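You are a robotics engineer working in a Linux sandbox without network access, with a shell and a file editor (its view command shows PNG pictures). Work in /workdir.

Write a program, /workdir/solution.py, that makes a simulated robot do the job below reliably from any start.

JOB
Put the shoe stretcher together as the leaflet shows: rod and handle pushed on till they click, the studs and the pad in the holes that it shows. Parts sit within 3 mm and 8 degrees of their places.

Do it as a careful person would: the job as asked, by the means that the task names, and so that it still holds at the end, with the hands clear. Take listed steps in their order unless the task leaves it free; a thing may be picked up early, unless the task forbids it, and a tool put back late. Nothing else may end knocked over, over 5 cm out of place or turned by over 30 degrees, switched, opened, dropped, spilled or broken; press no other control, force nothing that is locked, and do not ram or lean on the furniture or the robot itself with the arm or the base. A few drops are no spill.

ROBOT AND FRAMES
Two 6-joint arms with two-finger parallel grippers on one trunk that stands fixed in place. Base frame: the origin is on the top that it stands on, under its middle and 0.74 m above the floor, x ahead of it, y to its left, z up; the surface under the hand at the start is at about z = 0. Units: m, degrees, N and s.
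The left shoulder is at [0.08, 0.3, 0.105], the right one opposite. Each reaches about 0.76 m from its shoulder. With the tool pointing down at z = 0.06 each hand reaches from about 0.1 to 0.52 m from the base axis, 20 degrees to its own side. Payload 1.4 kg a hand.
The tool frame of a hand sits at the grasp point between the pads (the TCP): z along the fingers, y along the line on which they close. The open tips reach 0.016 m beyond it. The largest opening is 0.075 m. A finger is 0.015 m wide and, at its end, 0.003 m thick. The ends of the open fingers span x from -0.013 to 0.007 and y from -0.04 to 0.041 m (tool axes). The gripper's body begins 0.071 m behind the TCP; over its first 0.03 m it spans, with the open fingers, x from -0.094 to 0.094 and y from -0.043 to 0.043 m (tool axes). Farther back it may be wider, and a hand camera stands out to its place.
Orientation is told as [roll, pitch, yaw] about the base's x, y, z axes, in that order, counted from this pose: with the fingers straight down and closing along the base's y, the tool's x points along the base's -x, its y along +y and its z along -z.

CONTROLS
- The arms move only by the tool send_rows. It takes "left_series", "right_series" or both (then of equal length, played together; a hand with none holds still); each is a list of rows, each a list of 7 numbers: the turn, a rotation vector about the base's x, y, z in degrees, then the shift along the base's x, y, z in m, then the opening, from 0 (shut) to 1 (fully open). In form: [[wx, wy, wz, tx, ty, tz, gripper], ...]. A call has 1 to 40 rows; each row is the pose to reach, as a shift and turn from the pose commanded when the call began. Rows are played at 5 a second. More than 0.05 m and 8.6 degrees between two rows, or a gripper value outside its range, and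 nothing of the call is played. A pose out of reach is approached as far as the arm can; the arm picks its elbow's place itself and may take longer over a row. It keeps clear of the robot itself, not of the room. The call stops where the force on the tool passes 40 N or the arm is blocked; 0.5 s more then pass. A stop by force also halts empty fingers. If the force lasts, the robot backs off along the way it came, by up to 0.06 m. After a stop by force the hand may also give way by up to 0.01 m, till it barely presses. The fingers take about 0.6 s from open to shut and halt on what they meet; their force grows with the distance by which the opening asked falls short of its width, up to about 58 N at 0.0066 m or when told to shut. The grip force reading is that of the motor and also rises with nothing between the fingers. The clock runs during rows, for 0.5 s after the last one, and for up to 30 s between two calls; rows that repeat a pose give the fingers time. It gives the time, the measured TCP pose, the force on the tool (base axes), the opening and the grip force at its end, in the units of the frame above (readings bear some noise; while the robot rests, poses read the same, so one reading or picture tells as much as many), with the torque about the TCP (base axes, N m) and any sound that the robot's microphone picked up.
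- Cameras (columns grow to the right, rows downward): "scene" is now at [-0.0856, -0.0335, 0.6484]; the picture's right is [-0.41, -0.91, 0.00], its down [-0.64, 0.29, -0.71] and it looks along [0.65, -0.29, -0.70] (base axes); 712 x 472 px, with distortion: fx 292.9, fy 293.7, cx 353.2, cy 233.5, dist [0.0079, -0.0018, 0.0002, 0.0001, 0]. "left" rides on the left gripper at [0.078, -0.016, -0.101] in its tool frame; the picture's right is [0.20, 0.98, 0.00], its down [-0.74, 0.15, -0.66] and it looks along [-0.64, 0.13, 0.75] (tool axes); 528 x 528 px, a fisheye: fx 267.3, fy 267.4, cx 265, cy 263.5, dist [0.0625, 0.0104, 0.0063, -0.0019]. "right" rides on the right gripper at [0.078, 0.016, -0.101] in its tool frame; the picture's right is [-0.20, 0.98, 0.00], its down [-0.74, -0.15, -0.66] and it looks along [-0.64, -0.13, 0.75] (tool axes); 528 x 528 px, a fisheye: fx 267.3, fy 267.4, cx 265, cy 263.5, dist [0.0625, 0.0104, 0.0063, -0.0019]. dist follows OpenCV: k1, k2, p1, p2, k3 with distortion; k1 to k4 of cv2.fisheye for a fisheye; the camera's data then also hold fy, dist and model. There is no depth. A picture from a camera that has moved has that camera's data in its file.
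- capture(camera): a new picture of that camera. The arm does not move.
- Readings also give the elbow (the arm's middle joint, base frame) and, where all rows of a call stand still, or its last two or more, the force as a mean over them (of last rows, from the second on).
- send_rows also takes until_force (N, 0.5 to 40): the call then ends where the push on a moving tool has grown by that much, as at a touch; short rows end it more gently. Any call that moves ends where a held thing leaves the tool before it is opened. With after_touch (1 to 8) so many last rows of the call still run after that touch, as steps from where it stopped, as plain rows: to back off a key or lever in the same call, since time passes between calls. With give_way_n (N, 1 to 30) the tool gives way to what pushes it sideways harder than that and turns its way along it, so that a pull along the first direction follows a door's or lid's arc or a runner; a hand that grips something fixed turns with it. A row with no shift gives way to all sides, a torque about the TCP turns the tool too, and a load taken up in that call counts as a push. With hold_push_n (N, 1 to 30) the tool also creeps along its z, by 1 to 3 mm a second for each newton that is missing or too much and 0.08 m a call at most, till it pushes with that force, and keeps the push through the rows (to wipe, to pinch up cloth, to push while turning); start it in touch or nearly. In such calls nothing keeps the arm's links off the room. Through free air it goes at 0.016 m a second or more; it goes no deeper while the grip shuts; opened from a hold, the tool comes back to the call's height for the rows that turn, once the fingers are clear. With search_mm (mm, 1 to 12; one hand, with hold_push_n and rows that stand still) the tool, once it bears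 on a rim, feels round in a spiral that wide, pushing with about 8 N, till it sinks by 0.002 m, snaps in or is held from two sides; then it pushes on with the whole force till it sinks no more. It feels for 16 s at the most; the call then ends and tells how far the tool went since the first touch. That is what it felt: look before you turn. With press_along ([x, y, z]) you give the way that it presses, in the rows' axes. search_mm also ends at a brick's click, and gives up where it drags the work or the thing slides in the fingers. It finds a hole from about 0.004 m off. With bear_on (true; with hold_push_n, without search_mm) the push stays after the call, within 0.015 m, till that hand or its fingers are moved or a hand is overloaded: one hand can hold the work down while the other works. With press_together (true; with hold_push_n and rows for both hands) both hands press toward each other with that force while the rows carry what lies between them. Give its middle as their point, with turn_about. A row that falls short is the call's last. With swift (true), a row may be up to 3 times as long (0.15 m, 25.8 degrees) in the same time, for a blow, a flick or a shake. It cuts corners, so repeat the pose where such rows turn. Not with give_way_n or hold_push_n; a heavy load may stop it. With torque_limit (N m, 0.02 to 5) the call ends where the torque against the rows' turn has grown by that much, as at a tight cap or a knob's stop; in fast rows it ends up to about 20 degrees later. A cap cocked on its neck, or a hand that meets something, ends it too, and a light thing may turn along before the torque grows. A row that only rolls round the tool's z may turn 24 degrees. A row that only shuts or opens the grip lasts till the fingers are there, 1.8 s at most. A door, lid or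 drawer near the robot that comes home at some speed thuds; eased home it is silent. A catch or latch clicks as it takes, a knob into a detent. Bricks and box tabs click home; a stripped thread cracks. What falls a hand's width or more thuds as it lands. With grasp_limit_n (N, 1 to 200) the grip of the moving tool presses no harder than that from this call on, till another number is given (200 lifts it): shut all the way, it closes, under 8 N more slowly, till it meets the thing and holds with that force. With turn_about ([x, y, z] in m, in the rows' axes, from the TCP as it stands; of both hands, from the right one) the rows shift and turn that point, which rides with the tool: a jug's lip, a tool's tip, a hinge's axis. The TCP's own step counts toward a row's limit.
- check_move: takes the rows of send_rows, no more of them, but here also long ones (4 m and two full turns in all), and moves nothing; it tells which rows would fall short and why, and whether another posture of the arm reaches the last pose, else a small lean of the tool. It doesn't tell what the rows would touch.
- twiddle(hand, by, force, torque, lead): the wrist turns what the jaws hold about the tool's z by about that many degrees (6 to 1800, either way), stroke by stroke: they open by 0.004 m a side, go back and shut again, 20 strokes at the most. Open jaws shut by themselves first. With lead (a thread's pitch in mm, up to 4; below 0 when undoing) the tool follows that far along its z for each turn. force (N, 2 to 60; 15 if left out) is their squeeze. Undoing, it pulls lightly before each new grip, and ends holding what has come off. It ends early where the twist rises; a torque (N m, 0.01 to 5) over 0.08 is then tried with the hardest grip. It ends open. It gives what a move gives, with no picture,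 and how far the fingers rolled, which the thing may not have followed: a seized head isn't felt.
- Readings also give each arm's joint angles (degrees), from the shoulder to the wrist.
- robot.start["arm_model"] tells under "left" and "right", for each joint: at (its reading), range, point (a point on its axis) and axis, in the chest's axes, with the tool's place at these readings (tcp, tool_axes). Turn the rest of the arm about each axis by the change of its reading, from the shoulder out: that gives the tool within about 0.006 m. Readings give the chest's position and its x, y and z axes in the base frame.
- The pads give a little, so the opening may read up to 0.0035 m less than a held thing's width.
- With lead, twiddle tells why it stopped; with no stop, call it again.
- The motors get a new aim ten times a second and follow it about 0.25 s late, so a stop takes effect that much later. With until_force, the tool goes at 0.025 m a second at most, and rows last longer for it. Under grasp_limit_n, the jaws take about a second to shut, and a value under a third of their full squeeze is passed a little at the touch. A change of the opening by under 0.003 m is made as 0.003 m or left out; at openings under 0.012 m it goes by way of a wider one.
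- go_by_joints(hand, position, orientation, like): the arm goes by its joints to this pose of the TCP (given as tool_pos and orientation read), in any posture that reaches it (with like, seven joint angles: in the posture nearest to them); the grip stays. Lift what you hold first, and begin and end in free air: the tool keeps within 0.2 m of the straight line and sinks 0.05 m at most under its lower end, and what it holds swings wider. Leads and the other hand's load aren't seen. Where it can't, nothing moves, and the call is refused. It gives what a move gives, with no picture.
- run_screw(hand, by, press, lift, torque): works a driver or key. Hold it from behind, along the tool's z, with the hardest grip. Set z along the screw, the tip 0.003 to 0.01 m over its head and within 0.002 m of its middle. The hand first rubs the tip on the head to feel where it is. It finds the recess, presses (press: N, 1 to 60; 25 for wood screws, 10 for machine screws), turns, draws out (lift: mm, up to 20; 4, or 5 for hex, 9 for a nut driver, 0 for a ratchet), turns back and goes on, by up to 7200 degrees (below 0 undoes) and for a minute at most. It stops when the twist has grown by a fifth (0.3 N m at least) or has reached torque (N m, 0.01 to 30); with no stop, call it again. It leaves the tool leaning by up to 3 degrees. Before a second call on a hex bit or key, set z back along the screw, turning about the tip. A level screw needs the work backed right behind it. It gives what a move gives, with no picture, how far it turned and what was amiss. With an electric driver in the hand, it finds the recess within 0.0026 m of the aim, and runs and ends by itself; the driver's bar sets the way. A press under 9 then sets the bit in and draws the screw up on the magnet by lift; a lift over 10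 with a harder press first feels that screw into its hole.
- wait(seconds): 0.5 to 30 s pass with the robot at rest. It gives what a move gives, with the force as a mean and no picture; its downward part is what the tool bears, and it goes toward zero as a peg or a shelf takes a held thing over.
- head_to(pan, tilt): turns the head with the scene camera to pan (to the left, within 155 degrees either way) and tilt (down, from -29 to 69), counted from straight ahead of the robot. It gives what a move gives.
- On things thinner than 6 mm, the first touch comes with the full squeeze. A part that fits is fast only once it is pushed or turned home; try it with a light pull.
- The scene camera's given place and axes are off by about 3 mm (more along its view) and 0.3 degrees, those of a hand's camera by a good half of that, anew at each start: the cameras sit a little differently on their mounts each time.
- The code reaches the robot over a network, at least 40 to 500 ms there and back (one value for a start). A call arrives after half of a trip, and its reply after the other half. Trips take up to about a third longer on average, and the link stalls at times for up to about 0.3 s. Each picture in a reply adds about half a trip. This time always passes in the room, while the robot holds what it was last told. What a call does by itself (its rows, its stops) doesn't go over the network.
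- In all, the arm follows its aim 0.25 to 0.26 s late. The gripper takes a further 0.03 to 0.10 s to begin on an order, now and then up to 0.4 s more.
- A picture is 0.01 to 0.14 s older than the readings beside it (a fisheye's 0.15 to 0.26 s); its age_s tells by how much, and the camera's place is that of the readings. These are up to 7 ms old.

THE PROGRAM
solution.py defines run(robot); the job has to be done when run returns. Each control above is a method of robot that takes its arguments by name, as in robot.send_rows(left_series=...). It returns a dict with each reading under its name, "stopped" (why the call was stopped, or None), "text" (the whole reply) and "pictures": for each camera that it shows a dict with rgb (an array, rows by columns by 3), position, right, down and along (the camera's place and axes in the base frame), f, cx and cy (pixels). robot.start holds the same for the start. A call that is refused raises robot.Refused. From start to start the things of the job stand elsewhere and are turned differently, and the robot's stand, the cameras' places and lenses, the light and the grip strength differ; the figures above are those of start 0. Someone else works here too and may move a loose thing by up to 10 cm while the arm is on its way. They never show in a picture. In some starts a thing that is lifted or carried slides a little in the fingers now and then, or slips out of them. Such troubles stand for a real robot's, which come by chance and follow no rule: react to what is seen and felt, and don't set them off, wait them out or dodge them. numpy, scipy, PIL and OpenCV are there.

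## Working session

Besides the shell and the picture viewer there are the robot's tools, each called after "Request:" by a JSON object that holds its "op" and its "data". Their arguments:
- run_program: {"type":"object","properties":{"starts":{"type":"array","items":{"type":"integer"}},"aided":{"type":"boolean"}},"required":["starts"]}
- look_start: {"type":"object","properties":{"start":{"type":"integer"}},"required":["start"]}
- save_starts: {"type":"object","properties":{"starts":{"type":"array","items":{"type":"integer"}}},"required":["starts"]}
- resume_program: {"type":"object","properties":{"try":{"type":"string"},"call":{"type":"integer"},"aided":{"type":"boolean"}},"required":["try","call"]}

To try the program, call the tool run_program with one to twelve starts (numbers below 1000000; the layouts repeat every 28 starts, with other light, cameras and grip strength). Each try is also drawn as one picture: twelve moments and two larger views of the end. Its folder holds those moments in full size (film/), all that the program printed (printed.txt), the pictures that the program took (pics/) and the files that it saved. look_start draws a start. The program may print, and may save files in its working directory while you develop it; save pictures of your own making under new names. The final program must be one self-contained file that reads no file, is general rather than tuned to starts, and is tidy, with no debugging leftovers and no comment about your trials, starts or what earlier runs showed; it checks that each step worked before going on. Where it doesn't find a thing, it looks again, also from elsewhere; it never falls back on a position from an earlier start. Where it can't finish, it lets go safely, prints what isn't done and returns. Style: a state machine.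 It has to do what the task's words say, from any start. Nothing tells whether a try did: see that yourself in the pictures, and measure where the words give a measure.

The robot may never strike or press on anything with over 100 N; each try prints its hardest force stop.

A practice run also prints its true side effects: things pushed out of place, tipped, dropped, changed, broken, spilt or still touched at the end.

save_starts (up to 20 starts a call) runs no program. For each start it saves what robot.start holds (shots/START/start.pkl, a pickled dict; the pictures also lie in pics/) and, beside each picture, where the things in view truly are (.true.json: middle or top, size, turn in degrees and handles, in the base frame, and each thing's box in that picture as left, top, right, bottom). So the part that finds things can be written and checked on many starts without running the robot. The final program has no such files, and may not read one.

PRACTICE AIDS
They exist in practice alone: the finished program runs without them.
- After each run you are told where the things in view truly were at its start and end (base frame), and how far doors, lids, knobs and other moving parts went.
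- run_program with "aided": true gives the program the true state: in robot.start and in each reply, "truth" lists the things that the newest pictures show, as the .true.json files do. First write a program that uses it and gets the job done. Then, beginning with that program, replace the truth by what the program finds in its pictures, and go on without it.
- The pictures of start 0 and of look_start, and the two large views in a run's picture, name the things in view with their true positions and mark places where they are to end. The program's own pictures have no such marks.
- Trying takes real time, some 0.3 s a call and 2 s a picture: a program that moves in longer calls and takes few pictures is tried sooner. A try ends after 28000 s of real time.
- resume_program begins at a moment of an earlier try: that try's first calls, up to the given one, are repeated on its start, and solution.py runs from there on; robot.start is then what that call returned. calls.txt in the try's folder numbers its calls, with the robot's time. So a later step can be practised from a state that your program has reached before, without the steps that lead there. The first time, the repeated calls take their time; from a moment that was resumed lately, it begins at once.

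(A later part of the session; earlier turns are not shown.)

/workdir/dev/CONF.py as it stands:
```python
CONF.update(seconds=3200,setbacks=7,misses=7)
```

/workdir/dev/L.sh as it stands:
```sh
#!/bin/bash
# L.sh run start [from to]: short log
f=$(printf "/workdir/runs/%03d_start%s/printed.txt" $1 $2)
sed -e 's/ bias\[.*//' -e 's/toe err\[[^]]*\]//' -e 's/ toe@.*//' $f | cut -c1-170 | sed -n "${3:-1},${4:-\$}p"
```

```bash
cd /workdir && dev/L.sh 43 70014 78 125 | cut -c1-150; echo ...; dev/L.sh 43 70014 296 318 | cut -c1-150; echo; echo 76005; dev/L.sh 43 76005 236 256 | cut -c1-190
```

```text
CHOOSE rod [call 105, 271 s, clock 220]
PLAN spacer [call 105, 271 s, clock 220]
   plan cost 5.2
      right c 0.5 g 0.0 [19.8  0.   0. ] tilt 30 q [29 36 77 42 17 34] at [115.7 -98.9] yaw 0
      right c 0.4 g 0.0 [19.8  0.   0. ] tilt 30 q [53 47 63 41  0  2] at [-9.9 92.9] yaw 60
      left c 0.0 g 0.0 [19.8  0.   0. ] tilt 0 q [-19  25  95  58   1 -75] at [-9.9 92.9] yaw 60
      left c 1.3 g 0.0 [19.8  0.   0. ] tilt 30 q [-23  19 106  43  29 -21] at [-66.3  41.1] yaw 0
MAKE_ROOM spacer [call 105, 271 s, clock 220]
TAKE spacer [call 110, 284 s, clock 238]
  look 35 [113] r spacer 0.89/62 | spacer err[2.3 -0.9 -0.4]  miss[-1.1 4.6 -66.5]
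  look 36 [115] r board 0.74/143 spacer 0.85/34 | spacer err[2.4 -0.9 -0.4]  miss[-0.9 1.2 -35.2]
  look 37 [117] r board 0.64/140 spacer 0.84/38 | spacer err[2.4 -0.9 -0.4]  miss[-1.5 0.6 -21.7]
  look 38 [119] r board 0.29/131 spacer 0.88/42 | spacer err[2.5 -0.8 -0.3]  miss[0.3 -0.9 1.8]
  look 39 [121] r board 0.29/129 spacer 0.90/41 | spacer err[2.4 -0.7 -0.3]  miss[2. -2. 1.9]
  look 40 [123] r board 0.30/131 spacer 0.90/40 | spacer err[2.4 -0.7 -0.2]  miss[-0.4 -0. 0.4]
  TROUBLE the fingers did not close on the spacer
   closed 31.5 for 23.6
RECOVER spacer [call 124, 318 s, clock 273]
CHOOSE spacer [call 126, 320 s, clock 277]
PLAN spacer [call 126, 320 s, clock 277]
   plan cost 6.3
      right c 0.5 g 0.0 [19.8  0.   0. ] tilt 30 q [29 37 76 43 17 35] at [116.  -98.4] yaw 0
      right c 0.4 g 0.0 [19.8  0.   0. ] tilt 30 q [53 47 62 41  0  2] at [-9.9 92.9] yaw 60
      left c 0.0 g 0.0 [19.8  0.   0. ] tilt 0 q [-19  25  95  58   1 -75] at [-9.9 92.9] yaw 60
      left c 1.4 g 0.0 [19.8  0.   0. ] tilt 30 q [-23  19 106  43  29 -21] at [-67.1  41.2] yaw 0
MAKE_ROOM spacer [call 126, 321 s, clock 277]
TAKE spacer [call 126, 321 s, clock 277]
  look 41 [129] r spacer 0.85/65 | spacer err[2.4 -1.5 -0.2]  miss[4.3 -2.6 -53. ]
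  look 42 [131] r spacer 0.80/35 | spacer err[2.4 -1.6 -0.2]  miss[0.8 0.6 -36. ]
  look 43 [133] r board 0.72/139 spacer 0.89/38 | spacer err[2.4 -1.5 -0.1]  miss[0.5 -0.2 -18.8]
  look 44 [135] r board 0.33/130 spacer 0.86/42 | spacer err[2.3 -1.6 -0.1]  miss[-2.1 1.3 -1.4]
  look 45 [137] r board 0.29/130 spacer 0.88/41 | spacer err[2.3 -1.5 -0.1]  miss[0.8 -0.6 0.6]
  TROUBLE the fingers did not close on the spacer
   closed 31.5 for 23.6
RECOVER spacer [call 138, 347 s, clock 305]
CHOOSE spacer [call 140, 349 s, clock 308]
PLAN spacer [call 140, 349 s, clock 308]
   plan cost 7.6
      right c 0.7 g 0.0 [19.8  0.   0. ] tilt 39 q [31 30 90 28 23 34] at [116.1 -98.1] yaw 0
      right c 0.7 g 0.0 [19.8  0.   0. ] tilt 40 q [ 48  42  74  30 -22 -26] at [ 0.  90.3] yaw 90
      left c 0.0 g 0.0 [19.8  0.   0. ] tilt 0 q [ -19   20  102   56    1 -105] at [ 0.  90.3] yaw 90
      left c 1.7 g 0.0 [19.8  0.   0. ] tilt 30 q [-23  19 106  43  29 -21] at [-67.1  41.2] yaw 0
MAKE_ROOM spacer [call 140, 350 s, clock 308]
TAKE spacer [call 140, 350 s, clock 308]
  look 46 [143] r board 0.74/147 spacer 0.87/60 | spacer err[2.2 -1.4 -0.1]  miss[0.6 -0.3 -54.2]
  look 47 [145] r board 0.50/142 spacer 0.88/65 | spacer err[2.3 -1.4 -0.2]  miss[-0. 1.3 -35.4]
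  look 48 [147] r board 0.32/135 spacer 0.91/35 | spacer err[2.3 -1.4 -0.2]  miss[-0.9 -0. -18.3]
  look 49 [149] r spacer 0.95/38 | spacer err[2.2 -1.5 -0.2]  miss[-0.8 1.2 -1.5]
...
      left c 0.0 g 0.0 [3.7 0.  0. ] tilt 1 q [-76  26  90  62   0  93] at [-163.4 -119.1] yaw 125
      left c 0.0 g 0.0 [3.7 0.  0. ] tilt 0 q [-50   0 120  58   1 -30] at [-193.5   60.2] yaw -1
MAKE_ROOM stud1 [call 358, 1146 s, clock 804]
TAKE stud1 [call 364, 1158 s, clock 823]
  look 124 [369] l stud1 1.00/29 | stud1 err[0.5 -1.1 -0.5]  miss[-0.3 -0.1 -61.6]
  look 125 [371] l stud1 1.00/31 | stud1 err[0.5 -1.3 -0.5]  miss[-0.1 -1.4 -34.8]
  look 126 [373] l stud1 1.00/35 | stud1 err[0.5 -1.3 -0.5]  miss[-1.2 -0.4 -17.7]
  look 127 [375] l stud1 1.00/37 | stud1 err[0.5 -1.4 -0.5]  miss[0.1 -0.6 2.1]
  look 128 [377] l stud1 0.97/37 | stud1 err[0.5 -1.4 -0.5]  miss[0.4 -0.8 1.7]
  look 129 [379] l stud1 1.00/37 | stud1 err[0.4 -1.4 -0.5]  miss[0.3 -0.1 1.1]
  TROUBLE the fingers did not close on the stud1
   closed 17.7 for 16.0
RECOVER stud1 [call 380, 1190 s, clock 862]
CHOOSE stud1 [call 382, 1193 s, clock 866]
PLAN stud1 [call 382, 1193 s, clock 866]
   plan cost 0.1
      right c 0.0 g 0.0 [3.7 0.  0. ] tilt 1 q [ 65   9 112  60   1 -46] at [-164.4 -119.5] yaw 127
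      right c 0.1 g 0.0 [3.7 0.  0. ] tilt 0 q [ 66  35  75  71   0 107] at [-193.6   60.2] yaw -2
MAKE_ROOM stud1 [call 382, 1193 s, clock 866]
TAKE stud1 [call 385, 1203 s, clock 882]
  look 130 [389] r stud1 1.00/29 | stud1 err[1. -1.7 -0.4]  miss[-3.1 0.1 -63.4]
  look 131 [391] r stud1 1.00/31 | stud1 err[1.2 -1.7 -0.3]  miss[-0.3 0.3 -36.3]
  look 132 [393] r stud1 1.00/35 | stud1 err[1.1 -1.7 -0.3]  miss[-1.1 -1. -17.1]

76005
CHOOSE stud1 [call 256, 895 s, clock 617]
PLAN stud2 [call 256, 895 s, clock 617]
   plan cost 0.2
      right c 0.2 g 0.0 [3.7 0.  0. ] tilt 1 q [ 52 -13 133  61  -2  -7] at [-211.8 -120. ] yaw 136
      right c 0.0 g 0.0 [3.7 0.  0. ] tilt 0 q [ 30  11 108  61  -3  63] at [-169.    25.7] yaw -2
MAKE_ROOM stud2 [call 256, 895 s, clock 617]
TAKE stud2 [call 256, 895 s, clock 617]
  look 97 [259] r stud2 1.00/30 | stud2 err[1.2 1. -0.5]  miss[-3. 0.4 -60.6]
  look 98 [261] r stud2 1.00/32 | stud2 err[1.2 1. -0.5]  miss[-0.1 -0.2 -34.9]
  look 99 [263] r stud2 1.00/33 | stud2 err[1.2 1.1 -0.5]  miss[-0.6 -1.1 -18.2]
   [264] send_rows !! right hand out of reach, approached as far as the arm can: row 2 (row 2: the arm would meet the robot's body; short by 0.008 m and 0.0 degrees)
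  TROUBLE a pose is out of reach
   closed 34.3 for 16.0
RECOVER stud2 [call 266, 913 s, clock 640]
CHOOSE stud2 [call 267, 914 s, clock 642]
PLAN stud2 [call 267, 914 s, clock 642]
   plan cost 0.8
      left c 0.1 g 0.5 [3.7 0.  0. ] tilt 21 q [-78  41  66  55  -5 -19] at [-211.8 -119.9] yaw 133
      left c 0.1 g 0.5 [3.7 0.  0. ] tilt 20 q [-61  40  65  61 -13 -44] at [-168.7   25.7] yaw -2
MAKE_ROOM stud2 [call 267, 915 s, clock 642]
TAKE stud2 [call 268, 918 s, clock 648]
```

```bash
cd /workdir && dev/L.sh 43 71033 122 165 | cut -c1-150; echo ...; dev/L.sh 43 71033 268 312 | cut -c1-150; echo 74028;  dev/L.sh 43 74028 215 285 | grep -v '^  look.*miss' | cut -c1-130
```

```text
CHOOSE spacer [call 149, 428 s, clock 349]
PLAN heel [call 149, 428 s, clock 349]
   plan cost 13.8
      left c 2.8 g 4.2 [24.  0. 12.] tilt 55 q [-23  66  33  36 -34 -26] at [304.1  54.6] yaw 128
      left c 2.2 g 4.2 [24.  0. 12.] tilt 55 q [-18  -6 143  -9  12  11] at [-7.1 83.7] yaw 75
      left c 0.7 g 0.0 [20.  0.  2.] tilt 20 q [ -27   27   88   71  -22 -101] at [-7.1 83.7] yaw 75
      left c 0.8 g 0.0 [20.  0.  2.] tilt 20 q [-34  22  96  47 -13 -31] at [-31.   41.6] yaw 0
MAKE_ROOM heel [call 149, 430 s, clock 349]
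TAKE heel [call 154, 460 s, clock 377]
  look 57 [157] l heel 0.67/82 | heel err[5.7 -3.3 0. ]  miss[-1.5 1.7 -63.7]
  look 58 [159] l heel 0.68/92 | heel err[5.8 -3.1 0.1]  miss[3.9 -1.7 -34.7]
  look 59 [161] l heel 0.67/104 | heel err[5.9 -3.1 0.1]  miss[-3.8 0.5 -19.9]
  look 60 [163] l heel 0.62/117 | heel err[6.2 -3.2 0.1]  miss[-2.1 0.7 -2. ]
  look 61 [165] l heel 0.60/116 | heel err[6.4 -3.3 0.1]  miss[2.1 1.4 -0.2]
   followed heel [ 0.   0.   4.1  0.6  2.4 -0. ]
  look 62 [167] l heel 0.63/119 | heel err[5.5 -2.2 0. ]  miss[-8.3 -3.1 -3.3]
  TROUBLE the left hand can't reach its goal
   closed 75.0 for 52.0
RECOVER heel [call 167, 485 s, clock 404]
CHOOSE heel [call 168, 486 s, clock 407]
PLAN heel [call 168, 486 s, clock 407]
   plan cost 13.0
      left c 3.3 g 1.5 [20.  0. 13.] tilt 55 q [-10  66  33  34  27  24] at [305.7  57.5] yaw 133
      left c 1.0 g 1.5 [20.  0. 13.] tilt 55 q [-34  29  93  44 -56 -70] at [ 89.3 129.3] yaw -135
      left c 0.1 g 0.0 [20.  0.  2.] tilt 10 q [-28  34  81  64 -12 109] at [ 89.3 129.3] yaw -135
      left c 0.3 g 0.0 [20.  0.  2.] tilt 10 q [-13  30  87  68   7 -72] at [-13.6  86.4] yaw 60
      left c 0.2 g 0.2 [10.  0.  2.] tilt 20 q [-28  24  92  65 -22 -87] at [-13.6  86.4] yaw 60
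      left c 0.4 g 0.2 [10.  0.  2.] tilt 20 q [-35  20  98  47 -14 -32] at [-31.9  41.6] yaw 0
MAKE_ROOM heel [call 168, 488 s, clock 407]
TAKE heel [call 168, 488 s, clock 407]
  look 63 [171] l heel 0.75/71 | heel err[7. -2.7 0. ]  miss[-10.3 -6. -64.4]
  look 64 [173] l heel 0.85/106 | heel err[6.5 -3.1 0.1]  miss[3.1 0.8 -33. ]
  look 65 [175] l heel 0.88/116 | heel err[6.4 -3.2 0.1]  miss[1.9 0.2 -19. ]
  TROUBLE the left hand can't reach its goal
   closed 69.9 for 52.0
RECOVER heel [call 175, 501 s, clock 422]
CHOOSE heel [call 176, 502 s, clock 424]
PLAN heel [call 176, 502 s, clock 424]
   plan cost 14.5
      left c 1.5 g 4.2 [24.  0. 12.] tilt 55 q [-13  56  53  19  14  12] at [303.6  55.7] yaw 128
      left c 1.1 g 4.2 [24.  0. 12.] tilt 55 q [-35  33  87  54 -57 -79] at [ 93.6 123.6] yaw -150
      left c 0.1 g 0.5 [27.2  0.  11. ] tilt 15 q [-19  36  72  63   7  41] at [ 93.6 123.6] yaw -150
      left c 0.1 g 0.5 [27.2  0.  11. ] tilt 15 q [-23  22  94  58 -14 -51] at [-13.6 133.6] yaw -60
      left c 0.1 g 0.2 [10.  0.  2.] tilt 20 q [-19  15 105  47  11  40] at [-13.6 133.6] yaw -60
...
      right c 0.8 g 0.5 [25.8  0.   0. ] tilt 40 q [ 50  49  63  34 -15 -18] at [-4.2 94.3] yaw 75
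      right c 2.8 g 0.5 [25.8  0.   0. ] tilt 40 q [51 49 59 47 31 45] at [24.  41.5] yaw 0
MAKE_ROOM handle [call 302, 881 s, clock 720]
TAKE handle [call 302, 881 s, clock 720]
  look 110 [305] r board 0.60/156 handle 1.00/84 | handle err[4.7 -3.7 -0.1]  miss[-4.4 -4.7 -62.4]
  look 111 [307] r handle 0.99/92 | handle err[4.7 -3.8 -0.1]  miss[2. 0.3 -33.7]
  look 112 [309] r board 0.74/94 handle 0.99/101 | handle err[4.7 -3.8 -0.1]  miss[-0.3 -0.8 -18.1]
  look 113 [311] r board 0.61/112 handle 0.90/109 | handle err[4.8 -3.8 -0.1]  miss[-4. 1.8 -2.3]
  look 114 [313] r board 0.70/94 handle 0.73/75 | handle err[4.8 -3.7 -0.1]  miss[2.2 -1. 2.3]
  look 115 [315] r board 0.64/105 handle 0.80/74 | handle err[4.8 -3.6 -0.1]  miss[-0.5 -0.3 0.8]
  BADlook 116 [318] r | handle err[3.3 -3.9 -10.1] 
   closed 52.9 for 53.6
PLAN handle [call 318, 914 s, clock 752]
   plan cost 8.3
      right c 0.0 g 0.0 [25.8  0.   0. ] tilt 45 q [30 68 20 54 22 24] at [196.8 -75.1] yaw -0
      right c 1.0 g 0.0 [25.8  0.   0. ] tilt 45 q [ 49  45  73  23 -17 -17] at [-4.2 94.3] yaw 75
      right c 0.9 g 0.5 [25.8  0.   0. ] tilt 40 q [ 50  49  63  34 -15 -18] at [-4.2 94.3] yaw 75
      right c 2.9 g 0.5 [25.8  0.   0. ] tilt 40 q [51 49 58 48 31 44] at [23.9 41.5] yaw 0
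MAKE_ROOM handle [call 318, 915 s, clock 752]
PUT_DOWN handle [call 318, 915 s, clock 752]
  look 117 [320] r handle 0.73/62 | handle err[5.6 -3.8 0.4] 
  look 118 [322] r | handle err[5.8 -3.8 -0.2] 
  look 119 [326] r rod 0.31/39 | handle err[5.9 -3.8 -0.1]  miss[-0.7 0.5 -55.5]
CHOOSE handle [call 326, 940 s, clock 774]
PLAN handle [call 326, 940 s, clock 774]
   plan cost 4.1
      right c 0.8 g 0.5 [25.8  0.   0. ] tilt 40 q [ 50  49  63  33 -14 -17] at [-2.  94.8] yaw 73
      right c 2.8 g 0.5 [25.8  0.   0. ] tilt 40 q [51 48 59 47 31 45] at [24.2 41.3] yaw 0
MAKE_ROOM handle [call 326, 940 s, clock 774]
  look 120 [333] l handle 0.84/32 | handle err[6. -2.9 0. ]  miss[420. 31.5 -618. ]
  look 121 [335] l handle 0.77/35 | handle err[5.9 -3. 0.1]  miss[419.5 38.8 -617.7]
  look 122 [337] l heel 0.68/19 handle 0.76/34 | handle err[5.9 -3. 0.1]  miss[418.2 43.8 -618.1]
  look 123 [339] l handle 0.83/29 | handle err[5.8 -3.1 0.1]  miss[416.9 43.7 -618.8]
  look 124 [342] l handle 1.00/19 | handle err[5.8 -3.1 0.1]  miss[417.4 43.2 -618.5]
TAKE handle [call 342, 974 s, clock 817]
  look 125 [346] r rod 0.51/35 | handle err[5.8 -3.1 0.1]  miss[-4.6 -3.2 -66. ]
  TROUBLE the handle is not where it was
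   closed 71.8 for 53.6
RECOVER handle [call 346, 983 s, clock 828]
CHOOSE handle [call 346, 983 s, clock 828]
FIND handle [call 346, 983 s, clock 828]
  look 126 [347] s LOST['handle'] | handle err[5.6 -3.3 0.1] 
  look 127 [349] r handle 0.48/21 LOST['handle'] | handle err[5.6 -3.4 0.1] 
  search handle True err[4.5 -3.7 -0.1] 128 [349] r handle 0.48/21 | handle err[4.5 -3.7 -0.1] 
CHOOSE handle [call 349, 988 s, clock 831]
74028
  look 91 [245] r stud2 1.00/17 | stud2 err[-1.3 3.4 0. ]  off[1.2 -0. 0.6] tilt[-0.2 -0.2]
SEAT stud2 [call 245, 872 s, clock 539]
   exert r 4deg [-2.3 -0.3 -1.8] F [14.1  0.9 -0.1]
   exert r 0deg [ 1.2 -0.1  1.5] F [-0.6 -1.4 -0.3]
  look 92 [248] r stud2 0.89/18 | stud2 err[-1.9 3.8 0. ]  off[0.2 -0.4 0.4] tilt[-0.1 0. ]
LET_GO stud2 [call 248, 878 s, clock 542]
CHECK stud2 [call 250, 882 s, clock 547]
  look 93 [251] r board 0.50/108 stud2 1.00/31 | stud2 err[-1.6 4.1 -0.9]  off[-0.7 -0.2 0. ] tilt[-1.4 -0. ]
CHOOSE stud2 [call 251, 884 s, clock 547]
PLAN stud3 [call 251, 884 s, clock 547]
   plan cost 0.1
      right c 0.0 g 0.0 [3.7 0.  0. ] tilt 0 q [ 54   6 116  60   0  23] at [-260.2 -119.8] yaw -67
      right c 0.1 g 0.0 [3.7 0.  0. ] tilt 0 q [ 21  19  97  66   0 -38] at [-137.8   55.1] yaw 178
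MAKE_ROOM stud3 [call 251, 884 s, clock 547]
TAKE stud3 [call 251, 884 s, clock 547]
  look 98 [263] r stud3 0.91/23 | stud3 err[-0.5 2.7 0.5] 
   closed 14.5 for 16.0
MAKE_ROOM stud3 [call 263, 908 s, clock 574]
LINE_UP stud3 [call 263, 908 s, clock 574]
  look 99 [265] r rod 0.37/19 stud3 0.96/23 | stud3 err[-2. 4. 0.4]  off[47.8 -1.2 2.2] tilt[0. -0.4]
  look 100 [267] r stud3 0.83/23 | stud3 err[-1.9 3.4 0.1]  off[23.4 -0.6 -0.1] tilt[0.2 -0. ]
  look 101 [269] r stud3 0.91/23 | stud3 err[-1.2 4.2 -0.1]  off[18.3 0.1 0.3] tilt[-0.1 -0.1]
ENGAGE stud3 [call 269, 926 s, clock 589]
  look 102 [271] r stud3 0.93/15 | stud3 err[-1.4 4. 0.4]  off[12.8 1.8 -0.4] tilt[-1.2 0. ]
  look 103 [274] r stud3 0.88/16 | stud3 err[-1.4 3.9 0.5]  off[12.9 1.6 -0.3] tilt[-1.8 -0. ]
LINE_UP stud3 [call 274, 958 s, clock 608]
  look 104 [277] r stud3 0.91/23 | stud3 err[-1.2 3.9 0.7]  off[23.1 0.6 -0.4] tilt[-0. 0.]
  look 105 [279] r rod 0.74/19 stud3 0.83/23 | stud3 err[-1.9 3.3 0.4]  off[17.8 0.3 -1.3] tilt[-0.1 0.2]
  look 106 [281] r stud3 0.87/23 | stud3 err[-1.2 3.6 0.5]  off[17.9 0.3 0.5] tilt[-0.1 -0.1]
ENGAGE stud3 [call 281, 980 s, clock 626]
  look 107 [283] r stud3 0.88/17 | stud3 err[-1.4 3.9 0.3]  off[12.7 1.5 0.8] tilt[-1.3 -0.3]
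  look 108 [286] r stud3 0.75/16 | stud3 err[-1.7 3.9 0.3]  off[12.7 1.4 1.1] tilt[-1.9 -0.6]
LINE_UP stud3 [call 286, 1013 s, clock 646]
  look 109 [289] r stud3 0.78/23 | stud3 err[-1.8 4.2 0.6]  off[24. -0.2 1.3] tilt[-0. 0.]
  look 110 [291] r stud3 0.83/23 | stud3 err[-1.1 4.2 0.4]  off[17.8 -0.3 1.4] tilt[0.1 0. ]
ENGAGE stud3 [call 291, 1030 s, clock 660]
  look 111 [293] r spacer 0.74/23 stud3 0.81/16 | stud3 err[-1.6 3.6 0.2]  off[12.6 2. 2.1] tilt[-1.4 -0.4]
  look 112 [296] r stud3 0.81/16 | stud3 err[-1. 4.2 0.1]  off[12.5 1.5 2.6] tilt[-2. -0.2]
LINE_UP stud3 [call 296, 1061 s, clock 679]
  look 113 [299] r stud3 0.95/21 | stud3 err[-1.7 4.3 0.7]  off[24.1 -0.1 -0.9] tilt[-0.1 -0.1]
  look 114 [301] r stud3 0.86/22 | stud3 err[-1.1 4.2 -0.1]  off[18.3 0.7 -1.4] tilt[-0.1 -0. ]
ENGAGE stud3 [call 301, 1076 s, clock 692]
  look 115 [303] r stud3 0.80/15 | stud3 err[-1.5 4.6 0. ]  off[13.4 1.1 -2. ] tilt[-1.3 -0. ]
  look 116 [306] r stud3 0.73/15 | stud3 err[-1.2 3.9 0.7]  off[13.1 1.2 -1.1] tilt[-1.9 -0.1]
LINE_UP stud3 [call 306, 1108 s, clock 712]
  look 117 [309] r stud3 0.91/22 | stud3 err[-1.3 4.2 0.2]  off[23.6 1.5 -0. ] tilt[0.2 -0.1]
  look 118 [311] r stud3 0.76/21 | stud3 err[-1.9 4. 0.4]  off[17.8 1.4 -0.5] tilt[-0. 0.1]
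ENGAGE stud3 [call 311, 1125 s, clock 726]
  look 119 [313] r spacer 0.74/23 stud3 0.83/18 | stud3 err[-1.9 4.5 0.3]  off[12.7 3.7 0.7] tilt[-1.7 -0.1]
  look 120 [316] r stud3 0.65/20 | stud3 err[-1. 4.3 0.2]  off[12.6 4.5 1. ] tilt[-2.2 -0.2]
LINE_UP stud3 [call 316, 1157 s, clock 745]
  look 121 [319] r rod 0.72/18 stud3 0.96/23 | stud3 err[-1.4 4.5 0.2]  off[23.6 -2.2 -0.1] tilt[0.2 0. ]
  look 122 [321] r stud3 0.78/23 | stud3 err[-1.5 3.7 0.5]  off[17.9 -0. 0.1] tilt[-0.3 -0.2]
  look 123 [323] r stud3 0.95/21 | stud3 err[-1.1 3.8 -0.1]  off[18.3 -1.9 -0.4] tilt[0. 0.1]
ENGAGE stud3 [call 323, 1179 s, clock 763]
  look 124 [325] r stud3 0.55/11 | stud3 err[-1.4 3.8 0.2]  off[0.6 -0.7 -0.1] tilt[-0.3 -0.1]
SEAT stud3 [call 325, 1187 s, clock 769]
   exert r 3deg [-0.7 -0.1  0.7] F [15.4  1.5  0.7]
   exert r 0deg [ 0.9  0.1 -0.8] F [-0.  -1.8 -0.6]
  look 125 [328] r | stud3 err[-1.4 3.9 0. ]  off[0.4 -0.6 -0. ] tilt[-0.4 -0.2]
LET_GO stud3 [call 328, 1192 s, clock 773]
CHECK stud3 [call 330, 1196 s, clock 777]
  look 126 [331] r stud3 1.00/22 | stud3 err[-1.4 4.5 0.1]  off[0.5 -0.1 0.1] tilt[-0.3 0. ]
CHOOSE stud3 [call 331, 1198 s, clock 777]
PLAN pad [call 331, 1198 s, clock 777]
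   plan cost 0.0
      right c 0.0 g 0.0 [4.2 0.  0. ] tilt 1 q [ 48   9 112  61  -1 -28] at [-235.6  -59.9] yaw -8
```

```bash
cd /workdir && python3 dev/build.py && cat dev/build.py && head -30 solution.py && grep -nE 'print\(|open\(|truth|pickle|TODO|DEV|start [0-9]|trial|earlier run' solution.py; awk 'length>130' solution.py | wc -l; python3 - <<'E'
import ast,collections
src=open('/workdir/solution.py').read();t=ast.parse(src)
used=collections.Counter(n.id for n in ast.walk(t) if isinstance(n,ast.Name) and isinstance(n.ctx,ast.Load))
used.update(n.attr for n in ast.walk(t) if isinstance(n,ast.Attribute) and isinstance(n.ctx,ast.Load))
used.update(n.value for n in ast.walk(t) if isinstance(n,ast.Constant) and isinstance(n.value,str))
defs=[n.name for n in ast.walk(t) if isinstance(n,(ast.FunctionDef,ast.ClassDef))]
defs+=[n.id for n in ast.walk(t) if isinstance(n,ast.Name) and isinstance(n.ctx,ast.Store)]
defs+=[n.attr for n in ast.walk(t) if isinstance(n,ast.Attribute) and isinstance(n.ctx,ast.Store)]
defs+=[(a.asname or a.name).split('.')[0] for n in ast.walk(t) if isinstance(n,(ast.Import,ast.ImportFrom)) for a in n.names]
print('unused',sorted({d for d in defs if not used[d] and not d.startswith('_')}))
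for f in ast.walk(t):
    if isinstance(f,ast.FunctionDef):
        loads={n.id for n in ast.walk(f) if isinstance(n,ast.Name) and isinstance(n.ctx,ast.Load)}
        st={n.id for n in ast.walk(f) if isinstance(n,ast.Name) and isinstance(n.ctx,ast.Store)}|{a.arg for a in f.args.args}
        u=st-loads-{'_','self'}
        if u: print(f.name,u)
E
```

```text
2559 lines
import sys,glob
ORDER=['a_geometry','b_shapes','b2_parts','b3_parts','c_vision','c2_search','d_motion','e_plan','e2_eyes','f_job']
text=''.join(open('/workdir/src/%s.py'%f).read() for f in ORDER)
for extra in sys.argv[1:]:
    text+='\n\n'+open('/workdir/dev/'+extra+'.py').read()
open('/workdir/solution.py','w').write(text)
compile(text,'solution.py','exec')
print(len(text.splitlines()),'lines')
import collections
import contextlib
import enum
import functools
import itertools
import math
import re

import cv2
import numpy as np
from scipy.spatial import ConvexHull
from scipy.spatial.transform import Rotation

# ---------------------------------------------------------------- geometry
# Metres and radians; a pose is a 4 x 4 matrix.

MM = 0.001
DEG = math.pi / 180
EX, EY, EZ = np.eye(3)


def skew(v):
    return np.array([[0, -v[2], v[1]], [v[2], 0, -v[0]], [-v[1], v[0], 0]])


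def unit(v):
    return v / np.maximum(np.linalg.norm(v, axis=-1, keepdims=True), 1e-12)


def turn(vector):
1020:    trials, result = [], []
1026:        trials.append((scores.max(), shift(places.reshape(-1, 3)[scores.argmax()]) @ turn(yaw * EZ)))
1027:    for score, pose in sorted(trials, key=lambda trial: -trial[0]):
1780:            trial = self.total(matches, name)
1781:            if trial.confirms() and trial.agreed > 1.15 * match.agreed + 5:
1782:                self.matches, match, prior = matches, trial, loosened
1851:        prior, trials = world.snapshot(), []
1857:                trials.append(((2 * match.agreed - match.telling) * weight, match, world.pose(name), world.snapshot()))
1859:        if not trials:
1861:        score, match, pose, state = max(trials, key=lambda trial: trial[0])
1862:        rivals = [trial[0] for trial in trials if unlike(name, pose, trial[2])]
2531:        print("The shoe stretcher is put together.")
2554:        print(f"Not done: {', '.join(missing)} ({self.problem}).")
2
unused ['BOARD_LENGTH']
score_poses {'scores'}
view {'cost'}
```

```bash
cd /workdir && cat src/b_shapes.py src/b2_parts.py src/b3_parts.py src/c2_search.py; awk 'length>130{print FILENAME": "FNR}' src/*.py
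```

```text
# ---------------------------------------------------------------- shapes

class Solid:
    """A convex piece of a thing, given by its corners in millimetres.

    colour: what its outline is matched to (None: it only hides and blocks). roughness: how far the
    model may be off. margin: by how much it is widened where it hides other things. upright: it is
    the bright band on a mirroring rod, which stays on top however the rod is rolled.
    """

    def __init__(self, corners, colour=None, roughness=0.1, margin=0.5, opaque=True, samples=70, blur=0.3,
                 upright=False):
        hull = ConvexHull(np.asarray(corners, float) * MM)
        self.corners = hull.points[hull.vertices]
        self.colour, self.opaque, self.samples, self.blur = colour, opaque, samples, blur
        self.roughness, self.margin, self.upright = roughness * MM, margin * MM, upright
        self.centre = (self.corners.min(0) + self.corners.max(0)) / 2
        self.radius = np.linalg.norm(self.corners - self.centre, axis=1).max()
        _, first, plane_of = np.unique(np.round(hull.equations, 6) + 0.0, axis=0, return_index=True, return_inverse=True)
        self.planes, plane_of = hull.equations[first], plane_of.ravel()
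        self.thickness = max(np.ptp(self.corners, axis=0).min(), np.sort(np.ptp(self.corners, axis=0))[1] / 2)
        edges = [(*np.delete(hull.simplices[i], k), plane_of[i], plane_of[j])
                 for i, row in enumerate(hull.neighbors) for k, j in enumerate(row) if plane_of[i] < plane_of[j]]
        edges = np.array(edges)
        self.edge_ends, self.edge_planes = hull.points[edges[:, :2]], edges[:, 2:]
        gap = np.clip(self.radius / 8, 2.5 * MM, 20 * MM)
        along = np.vstack([np.linspace(a, b, 2 + int(np.linalg.norm(b - a) / gap)) for a, b in self.edge_ends])
        along = along[np.argsort(-np.linalg.norm(along - self.centre, axis=1))]
        self.probes = along[np.unique(np.round(along / gap), axis=0, return_index=True)[1]]

    def clearance(self, points):
        """A lower bound on the points' distances from the solid (below 0: inside)."""
        return (points @ self.planes[:, :3].T + self.planes[:, 3]).max(-1)

    def span(self, eye, rays, margin):
        """The distances at which rays enter and leave the solid."""
        height = self.planes[:, :3] @ eye + self.planes[:, 3] - margin
        closing = rays @ self.planes[:, :3].T
        distance = -height / np.where(np.abs(closing) < 1e-12, 1e-12, closing)
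        entering = closing <= -1e-12
        return np.where(entering, distance, -np.inf).max(1), np.where(entering, np.inf, distance).min(1)

    def outline(self, eye, spacing):
        """Points on the outline as seen from `eye`, `spacing` radians apart, and their outward normals."""
        facing = self.planes[:, :3] @ eye + self.planes[:, 3] > 0
        ends = self.edge_ends[facing[self.edge_planes[:, 0]] != facing[self.edge_planes[:, 1]]] - eye
        if len(ends) == 0:
            return np.zeros((0, 3)), np.zeros((0, 3))
        normals = np.cross(ends[:, 0], ends[:, 1])
        angles = np.arctan2(np.linalg.norm(normals, axis=1), np.einsum("ij,ij->i", ends[:, 0], ends[:, 1]))
        normals = unit(normals) * -np.sign(normals @ (self.centre - eye))[:, None]
        passed = np.cumsum(angles)
        marks = np.arange(spacing / 2, passed[-1], spacing)
        edge = np.searchsorted(passed, marks)
        left = passed[edge] - marks
        weights = np.column_stack([np.sin(left), np.sin(angles[edge] - left)]) / np.linalg.norm(ends[edge], axis=2)
        weights /= weights.sum(1, keepdims=True)
        return eye + np.einsum("ij,ijk->ik", weights, ends[edge]), normals[edge]


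def box(xs, ys, zs):
    return np.array(list(itertools.product(xs, ys, zs)), float)


def lathe(profile, sides=32):
    """Corners of a body turned about x, from (x, radius) pairs."""
    angles = np.arange(sides) * 2 * math.pi / sides
    return np.array([[x, radius * math.cos(a), radius * math.sin(a)] for x, radius in profile for a in angles])


def disc(centre, normal, radius, colour, **options):
    corners = lathe([(0, radius), (0.02, radius)], 20)
    return Solid(carry(frame(normal, np.cross(normal, EY), centre), corners), colour, opaque=False, **options)


# Each part's frame has its origin on the side that goes on first and x along the way it comes off.
# The board's frame lies on the mat, x along the board toward the stretcher's handle, y toward the leaflet.

MAT_HEIGHT, RACK_HEIGHT = 0.009, 0.0073
BOARD_LENGTH, BOARD_WIDTH = 0.6, 0.33
AXIS_HEIGHT = 24  # mm, of the bores in both blocks
UP = frame(EZ, -EX, (0, 0, 0))
HOLES = [(-117.05, 17, 2.23), (-117.05, -17, 2.23), (-92.05, 17, 5.64), (-92.05, -17, 5.64),
         (-67.05, 17, 9.41), (-67.05, -17, 9.41), (-40.05, 0, 14.98)]


def board_solids():
    return [Solid(box((-292, 292), (-156.8, 156.8), (-0.02, 0)), "mat", opaque=False, samples=200, blur=0.15),
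            Solid(box((-300, 300), (-165, 165), (-9, -0.1)), margin=0)]


def rack_solids():
    posts = [(-260.5, -30), (-212.5, -30), (-164.5, -30), (-235.5, 30)]
    cradles = [(-47, -9.3, 12.5, 24), (42, -9.3, 12.5, 24), (125, -9.2, 16, 19), (146, -9.2, 16, 19),
               (229, 15, 13, 20), (244, 15, 13, 17)]  # x, y, half width, height
    return ([Solid(box((-285, 285), (-60, 60), (7.29, 7.31)), "lit wood", opaque=False, samples=160, blur=0.15),
             Solid(box((-285, 285), (-60, 60), (0, 7.2)), margin=0)]
            + [Solid(carry(shift(x, y, 0) @ UP, lathe([(7, 9), (23.3, 9)], 12)), margin=0) for x, y in posts]
            + [Solid(box((x - 4, x + 4), (y + sign * half, y + sign * (half - 7)), (7, top)))
               for x, y, half, top in cradles for sign in (1, -1)])


def leaflet_solids():
    face = np.vstack([box((-210, 210), (-96.5, -93), (0,)), box((-210, 210), (56, 59.5), (265,))])
    stand = np.vstack([box((-208, 208), (-93, 96.5), (0,)), box((-208, 208), (59.5,), (262,))])
    return [Solid(face, "white", roughness=1.5, margin=5), Solid(stand, "white", samples=0)]


def toe_solids():
    """Its cross-sections are halves of rounded boxes: (x, half width, height)."""
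    sections = [(-152, 2.85, 10.44), (-149, 12.18, 15.96), (-142, 20.11, 20.96), (-130, 28.07, 25.23),
                (-112, 35, 28.35), (-90, 38.61, 31.14), (-66, 38.68, 34.5), (-35, 32.22, 40.91), (-2, 25.6, 44.15)]
    angles = np.linspace(0, math.pi, 17)
    across, up = np.sign(np.cos(angles)) * np.abs(np.cos(angles)) ** 0.517, np.abs(np.sin(angles)) ** 0.517
    rings = [np.column_stack([np.full(17, x), half * across, height * up - AXIS_HEIGHT]) for x, half, height in sections]
    return ([Solid(np.vstack(half), "beech", roughness=0.4, blur=0.4) for half in (rings[:6], rings[5:])]
            + [Solid(lathe([(-2, 8.5), (0, 8.5)]), "brass", opaque=False, roughness=0.2)]
            + [disc(np.array(hole), (-0.15, hole[1] * 0.005, 1), 2.55, "hole", blur=1.0) for hole in HOLES])


def heel_solids():
    outline = [(0.7, 24.87), (2, 25.66), (30, 26.15), (38, 25.17), (44, 22.81), (49, 19.13), (52, 14.36), (53.8, 7.32)]
    levels = [(0, 1), (3.35, 0), (43, 0), (46, 3.23)]  # height, and how far its edges are rounded off there
    corners = [[27.25 + (x - 27.25) * (1 - inset / 27), sign * y * (1 - inset / 26), z - AXIS_HEIGHT]
               for x, y in outline for sign in (1, -1) for z, inset in levels]
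    return ([Solid(corners, "beech", roughness=0.3, samples=120)]
            + [Solid(lathe([(x, 9.07), (x + 0.45, 9.07)]), "brass", opaque=False) for x in (0, 53.9)])


def rod_solids():
    band = lathe([(0, 1), (143, 1)], 16) * [1, 3.8, 2.9] + [0, 0, 1.1]
    return [Solid(band, "steel", roughness=0.3, samples=120, blur=1.0, upright=True),
            Solid(lathe([(20.55, 7.78), (26.5, 7.78)]), "brass"), Solid(lathe([(0, 4), (143, 4)], 12))]


def handle_solids():
    bar = lathe([(-26.3, 4.7), (-25.3, 5.7), (25.3, 5.7), (26.3, 4.7)], 20)
    return [Solid(lathe([(0, 8.86), (32.6, 8.86)]), "red"), Solid(carry(frame(EY, EZ, (25.75, 0, 0)), bar), "red")]


def button_solids(colour, *head):
    return [Solid(lathe(head), colour), Solid(lathe([(-13, 2.3), (0, 2.3)], 12), colour, roughness=0.2)]


SHAPES = {
    "board": board_solids(), "rack": rack_solids(), "leaflet": leaflet_solids(), "toe": toe_solids(),
    "heel": heel_solids(), "rod": rod_solids(), "spacer": [Solid(lathe([(0, 11.8), (39.5, 11.8)]), "black")],
    "handle": handle_solids(),
    **{name: button_solids("white in shade", (0, 7.96), (6.08, 7.96), (9.11, 6.94), (10.74, 2.93))
       for name in ("stud1", "stud2", "stud3")},
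    "pad": button_solids("blue", (0, 13.72), (7.29, 13.72), (10.17, 10.83), (11.8, 5)),
}


def finger_solids(sign):
    tip = np.vstack([box((6.23, -5.69), (0, 2.75), (15.35,)), box((6.3, -31.69), (0.79, 8.02), (-14,))])
    root = np.vstack([box((6.4, -31.8), (0.69, 8.12), (-13,)), box((7, -62), (0, 26), (-50,)),
                      box((7, -88), (0, 26), (-72,))])
    return [Solid(tip * [1, sign, 1], "finger", margin=1), Solid(root * [1, sign, 1], "finger", margin=2, samples=0)]


FINGERS = {sign: finger_solids(sign) for sign in (1, -1)}
PALM = Solid(box((7, -90), (-46, 46), (-61, -95)), margin=2)
NECK = Solid(carry(shift(-44, 0, 0) @ UP, lathe([(-200, 31), (-90, 31)], 12)), margin=2)
CAMERA_BLOCK = Solid(box((-11.5, 11.5), (-11.5, 11.5), (-24, 0)), margin=3)
LIMBS = [Solid(lathe([(-40, 50), (145, 50)], 8), margin=10), Solid(lathe([(-40, 50), (UPPER_ARM / MM + 40, 50)], 8), margin=10),
         Solid(lathe([(-40, 45), (FOREARM / MM + 30, 34)], 12), margin=15),
         Solid(lathe([(-30, 34), (WRIST / MM + 35, 33)], 12), margin=15),
         Solid(lathe([(0, 31), (92, 31)], 12), margin=5)]  # the fifth joint's motor stands out from the wrist
HAND_CAMERA = {side: frame((0.203 * sign, 0.979, 0), (-0.643, 0.133 * sign, 0.754), (0.078, -0.016 * sign, -0.101))
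               for side, sign in (("left", 1), ("right", -1))}
TABLE = Solid(box((-1000, 1500), (-1500, 1500), (-50, 0)))
STAND = [Solid(carry(UP, lathe([(0, 50), (60, 50), (110, 36)], 12)), margin=8),
         Solid(np.vstack([box((-25, 25), (-25, 25), (100,)), box((-250, -10), (-70, 70), (700,))]), margin=10),
         *[Solid(box((25, 96), (200 * sign, 400 * sign), (0, 8))) for sign in (1, -1)]]


def part_solids(name, pose):
    return [(solid, righted(pose) if solid.upright else pose) for solid in SHAPES[name]]


def hand_solids(side, opening):
    """The gripper's solids with their poses in the tool's frame."""
    result = [(solid, shift(0, sign * opening / 2, 0)) for sign in (1, -1) for solid in FINGERS[sign]]
    return result + [(PALM, np.eye(4)), (NECK, np.eye(4)), (CAMERA_BLOCK, HAND_CAMERA[side])]


def arm_solids(chain):
    points = [chain.points[0] * [1, 1, 0], *chain.points[1:5], chain.points[4] - chain.axes[4]]
    return [(solid, frame(unit(b - a), chain.axes[1], a)) for solid, a, b in zip(LIMBS, points, points[1:])]


# ---------------------------------------------------------------- how the parts are held and where they belong

TIP_LENGTH, TIP_HALF_WIDTH = 15.35 * MM, 6 * MM


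class Grip:
    """A way to hold a part: the tool's pose in the part's frame and the point midway between the pads.

    mounts: the part can be put on with it. excess: how much wider the part is for a hand that comes askew.
    """

    def __init__(self, cost, tool, point, width, mounts, excess=0.0):
        self.cost, self.tool, self.point, self.width, self.mounts, self.excess = cost, tool, point, width, mounts, excess

    def opening(self, play):
        return min(self.width + self.excess + play, MAX_OPENING)


def pinches(cost, point, width, depths, pitches, base=FINGERS_DOWN, mounts=True, pitch_cost=0.0, excess=0):
    """Grips that close along the y of `base` on a point (mm), with the fingertips a depth (mm) past it.

    The hand is pitched about that line, with its camera on either side; the mouth's side is better.
    """
    point = np.array(point) * MM
    return [Grip(cost + 1.2 * flip + 0.5 * rank + pitch_cost * pitch ** 2,
                 shift(point) @ base @ turn(pitch * EY) @ turn(flip * math.pi * EZ) @ shift(0, 0, depth * MM - TIP_LENGTH),
                 point, width * MM, mounts, excess * MM)
            for pitch in np.array(pitches) * DEG for flip in (0, 1) for rank, depth in enumerate(depths)]


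def spins(degrees):
    return [turn(angle * DEG * EX) for angle in range(0, 360, degrees)]


def lying(name, attitude, key=0):
    """A thing in an attitude with its lowest point at height 0 and its solid number `key` over the origin."""
    lowest = min(carry(attitude, solid.corners)[:, 2].min() for solid in SHAPES[name] if solid.opaque)
    return shift(*-carry(attitude, SHAPES[name][key].centre)[:2], -lowest) @ attitude


class Part:
    """All that is known of a part beforehand.

    seat: its pose at home in the toe block's frame. entry: how far (mm) it is engaged there.
    twins: turns that leave it looking the same. rests: how it may lie on a level top, the usual way
    first. push: the force that seats it, or the most that is tried if it clicks. above: how much
    higher (mm) it is lined up, to keep it off the mat.
    """

    def __init__(self, name, seat, entry, grips, twins, rests, push, clicks=False, above=0, key=0):
        self.seat, self.entry, self.grips, self.twins = seat, entry * MM, grips, twins
        self.rests, self.key = [lying(name, attitude, key) for attitude in rests], key
        self.push, self.clicks, self.above = push, clicks, above * MM
        self.on_rod = abs(seat[0, 0]) > 0.5


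def button(name, hole, width, head, slope):
    base = inverse(UP) @ FINGERS_DOWN
    grips = pinches(0, (head, 0, 0), width, [1.7], range(-60, 61, 10), base, pitch_cost=4)
    grips += pinches(1, (head, 0, 0), width, [1.7], range(70, 291, 20), base, mounts=False)
    return Part(name, shift(np.array(HOLES[hole]) * MM + 1.2 * MM * EZ) @ UP, 12, grips, spins(15),
                [turn(-slope * DEG * EY), turn(90 * DEG * EY)], 15)


def heel_grips():
    around, above = range(-180, 180, 10), range(-70, 71, 5)
    grips = [grip for cost, x in ((0, 20), (0.2, 10), (0.2, 30)) for grip in pinches(cost, (x, 0, 2), 52, [4], around)]
    grips += pinches(0.3, (20, 0, 13), 52, [4], above)
    grips += pinches(0.5, (27.2, 0, 11), 54.5, [4], sorted({*around, *above}), turn(90 * DEG * EZ) @ FINGERS_DOWN, False)
    for yaw in (-20, 20, 70, 110):
        grips += pinches(3, (24, 0, 12), 52, [4], above, turn(yaw * DEG * EZ) @ FINGERS_DOWN, False, excess=9)
    return grips


PARTS = {
    "rod": Part("rod", shift(-0.0206, 0, 0), 20.6,
                [grip for cost, x in ((0, 80), (0.3, 65), (0.6, 50), (1.5, 100))
                 for grip in pinches(cost, (x, 0, 0), 8, [6, 2.5], range(-50, 51, 10))],
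                spins(15), [turn(1.86 * DEG * EY)], 34, clicks=True, key=1),
    "spacer": Part("spacer", shift(0.0059, 0, 0), 116.5, pinches(0, (19.75, 0, 0), 23.6, [5], range(-60, 61, 10)),
                   spins(15), [np.eye(4), UP], 6),
    "heel": Part("heel", shift(0.046, 0, 0), 76.4, heel_grips(), spins(360),
                 spins(90) + [UP], 8, above=4),
    "handle": Part("handle", shift(0.1032, 0, 0), 19.2,
                   pinches(0, (25.75, 0, 0), 53.6, [6, 3], range(-60, 61, 5)),
                   spins(180), [np.eye(4)], 34, clicks=True),
    "stud1": button("stud1", 0, 16, 3.7, 24), "stud2": button("stud2", 3, 16, 3.7, 24),
    "stud3": button("stud3", 4, 16, 3.7, 24), "pad": button("pad", 6, 27.4, 4.2, 41),
}
ON_RACK = {"rod": shift(-0.086, -0.009, 0.0237), "spacer": shift(0.115, -0.009, 0.0262),
           "handle": shift(0.222, 0.015, 0.0252), "pad": shift(-0.2353, 0.03, 0.0237) @ UP,
           "stud1": shift(-0.1644, -0.03, 0.0237) @ UP, "stud2": shift(-0.2124, -0.03, 0.0237) @ UP,
           "stud3": shift(-0.2604, -0.03, 0.0237) @ UP}


# ---------------------------------------------------------------- searching a picture

def grid(centre, radius, step):
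    """Level places within a radius of a centre."""
    line = np.arange(-math.floor(radius / step), math.floor(radius / step) + 1) * step
    offsets = box(line, line, (0,))
    return centre + offsets[np.linalg.norm(offsets, axis=1) <= radius]


def open_view(world, picture, names):
    """1 where the picture may show the named things, 0 where the robot or another known thing is."""
    result = np.ones(picture.raw.shape[:2], np.uint8)
    to_camera = inverse(world.camera_pose(picture))
    for owner, solid, pose in world.placed_solids(picture.camera):
        if owner not in (*names, "board", "rack") and solid.opaque:
            points = carry(to_camera @ pose, solid.outline(inverse(to_camera @ pose)[:3, 3], 0.01)[0])
            points = points[points[:, 2] > 0.2 * np.linalg.norm(points, axis=1)]
            if len(points) > 2:
                cv2.fillConvexPoly(result, cv2.convexHull(np.round(picture.pixels(points)).astype(np.int32)), 0)
    pixels = np.stack(np.meshgrid(*map(np.arange, picture.size)), -1)
    return (result * picture.shows(pixels, border=0)).astype(np.float32)


def score_poses(world, picture, free, name, attitudes, places, blur):
    """Tries a thing in each attitude (rows) at each place (columns).

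    The score is the length of outline, in pixels, that has the thing's colour inside and not outside.
    `blur` (m) is how far from the outline the colours are looked at.
    """
    camera = world.camera_pose(picture)
    to_camera, middle = inverse(camera), places.mean(0)
    colours = {solid.colour for solid in SHAPES[name]} - {None, "hole"}
    masks = {colour: (picture.mask(colour) - 0.5) * free for colour in colours}
    result = np.zeros((len(attitudes), len(places)))
    for attitude, scores in zip(attitudes, result):
        own = [(name, *entry) for entry in part_solids(name, shift(middle) @ attitude)]
        for _, solid, pose in own:
            if solid.colour in masks and solid.samples:
                spacing = max(solid.radius / 6, 1.5 * MM) / np.linalg.norm(middle - camera[:3, 3])
                points, normals = solid.outline(carry(inverse(pose), camera[:3, 3]), spacing)
                points, normals = carry(pose, points), normals @ pose[:3, :3].T
                shown = ~world.hidden(points, camera[:3, 3], own, name, solid)
                for side in (-1, 1) if shown.any() else ():
                    probes = (points + side * min(blur, solid.thickness / 2) * normals)[shown]
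                    pixels = picture.pixels(carry(to_camera, probes + (places - middle)[:, None]))
                    values = sample(masks[solid.colour], pixels) * picture.shows(pixels, border=0)
                    scores -= side * spacing * picture.focal[0] * values.sum(1)
    return result


def likely_boards(world, picture):
    """Rough poses that the board may have, from a view of the top from above: the greenest area is the mat."""
    step = 0.006
    xs, ys = np.arange(-0.2, 1.0, step), np.arange(-0.9, 0.9, step)
    places = box(xs, ys, (MAT_HEIGHT,)).reshape(len(xs), len(ys), 3)
    pixels = picture.pixels(carry(inverse(world.camera_pose(picture)), places))
    free = sample(open_view(world, picture, ()), pixels) > 0.9
    colours = sample(cv2.medianBlur(picture.raw, 5), pixels)
    green = np.log((colours[..., 1] + 4) / (colours[..., 0] + 4))
    greenest = free & (green >= np.percentile(green[free], 97.5))
    picture.balance(np.median(colours[greenest], axis=0))
    mat = ((sample(picture.mask("mat"), pixels) - 0.5) * free).astype(np.float32)
    offsets = box(*[np.arange(-60, 61) * step] * 2, (0,)).reshape(121, 121, 3)
    trials, result = [], []
    for yaw in np.arange(0, 360, 3) * DEG:
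        u, v, _ = np.moveaxis(offsets @ turn(yaw * EZ)[:3, :3], -1, 0)
        template = 2.0 * ((abs(u) < 0.29) & (v > -0.03) & (v < 0.157)) - ((abs(u) < 0.32) & (abs(v) < 0.18))
        template -= 2.0 * (np.hypot((u + 0.144) / 0.076, (v - 0.04) / 0.039) < 1)
        scores = cv2.filter2D(mat, -1, template.astype(np.float32), borderType=cv2.BORDER_CONSTANT) * step ** 2
        trials.append((scores.max(), shift(places.reshape(-1, 3)[scores.argmax()]) @ turn(yaw * EZ)))
    for score, pose in sorted(trials, key=lambda trial: -trial[0]):
        if score > 0.02 and all(angle_between(pose[:3, 0], other[:3, 0]) > 8 * DEG for other in result):
            result.append(pose)
    return result[:4]


def floor_under(world, point):
    """The point straight below on the rack, the mat or the table."""
    for name, solid in (("rack", SHAPES["rack"][0]), ("board", SHAPES["board"][1])):
        if (np.abs(carry(inverse(world.pose(name)), point)) <= solid.corners.max(0))[:2].all():
            return np.array([*point[:2], MAT_HEIGHT + RACK_HEIGHT * (name == "rack")])
    return point * [1, 1, 0]


def likely_places(world, picture, free, solid, count):
    """(strength, place) of the patches on and round the board that look most like a solid's colour and size."""
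    step, size = 0.003, np.ptp(solid.corners, axis=0).prod() ** (1 / 3)
    us, vs = np.arange(-0.45, 0.45, step), np.arange(-0.33, 0.3, step)
    places = carry(world.pose("board"), box(us, vs, (size / 2,))).reshape(len(us), len(vs), 3)
    pixels = picture.pixels(carry(inverse(world.camera_pose(picture)), places))
    seen = sample(free, pixels) * picture.shows(pixels)
    colour = sample(picture.mask(solid.colour), pixels) * seen

    def mean(spread):
        values, weights = (cv2.GaussianBlur(image, (0, 0), spread / step) for image in (colour, seen))
        return values / np.maximum(weights, 0.5)

    contrast = mean(size / 3) - mean(size)
    peaks = (contrast >= cv2.dilate(contrast, np.ones((int(2 * size / step),) * 2))) & (contrast > 0.08)
    order = np.argsort(-contrast[peaks])[:count]
    return [(strength, floor_under(world, place)) for strength, place in zip(contrast[peaks][order], places[peaks][order])]
src/d_motion.py: 281
src/e_plan.py: 113
```

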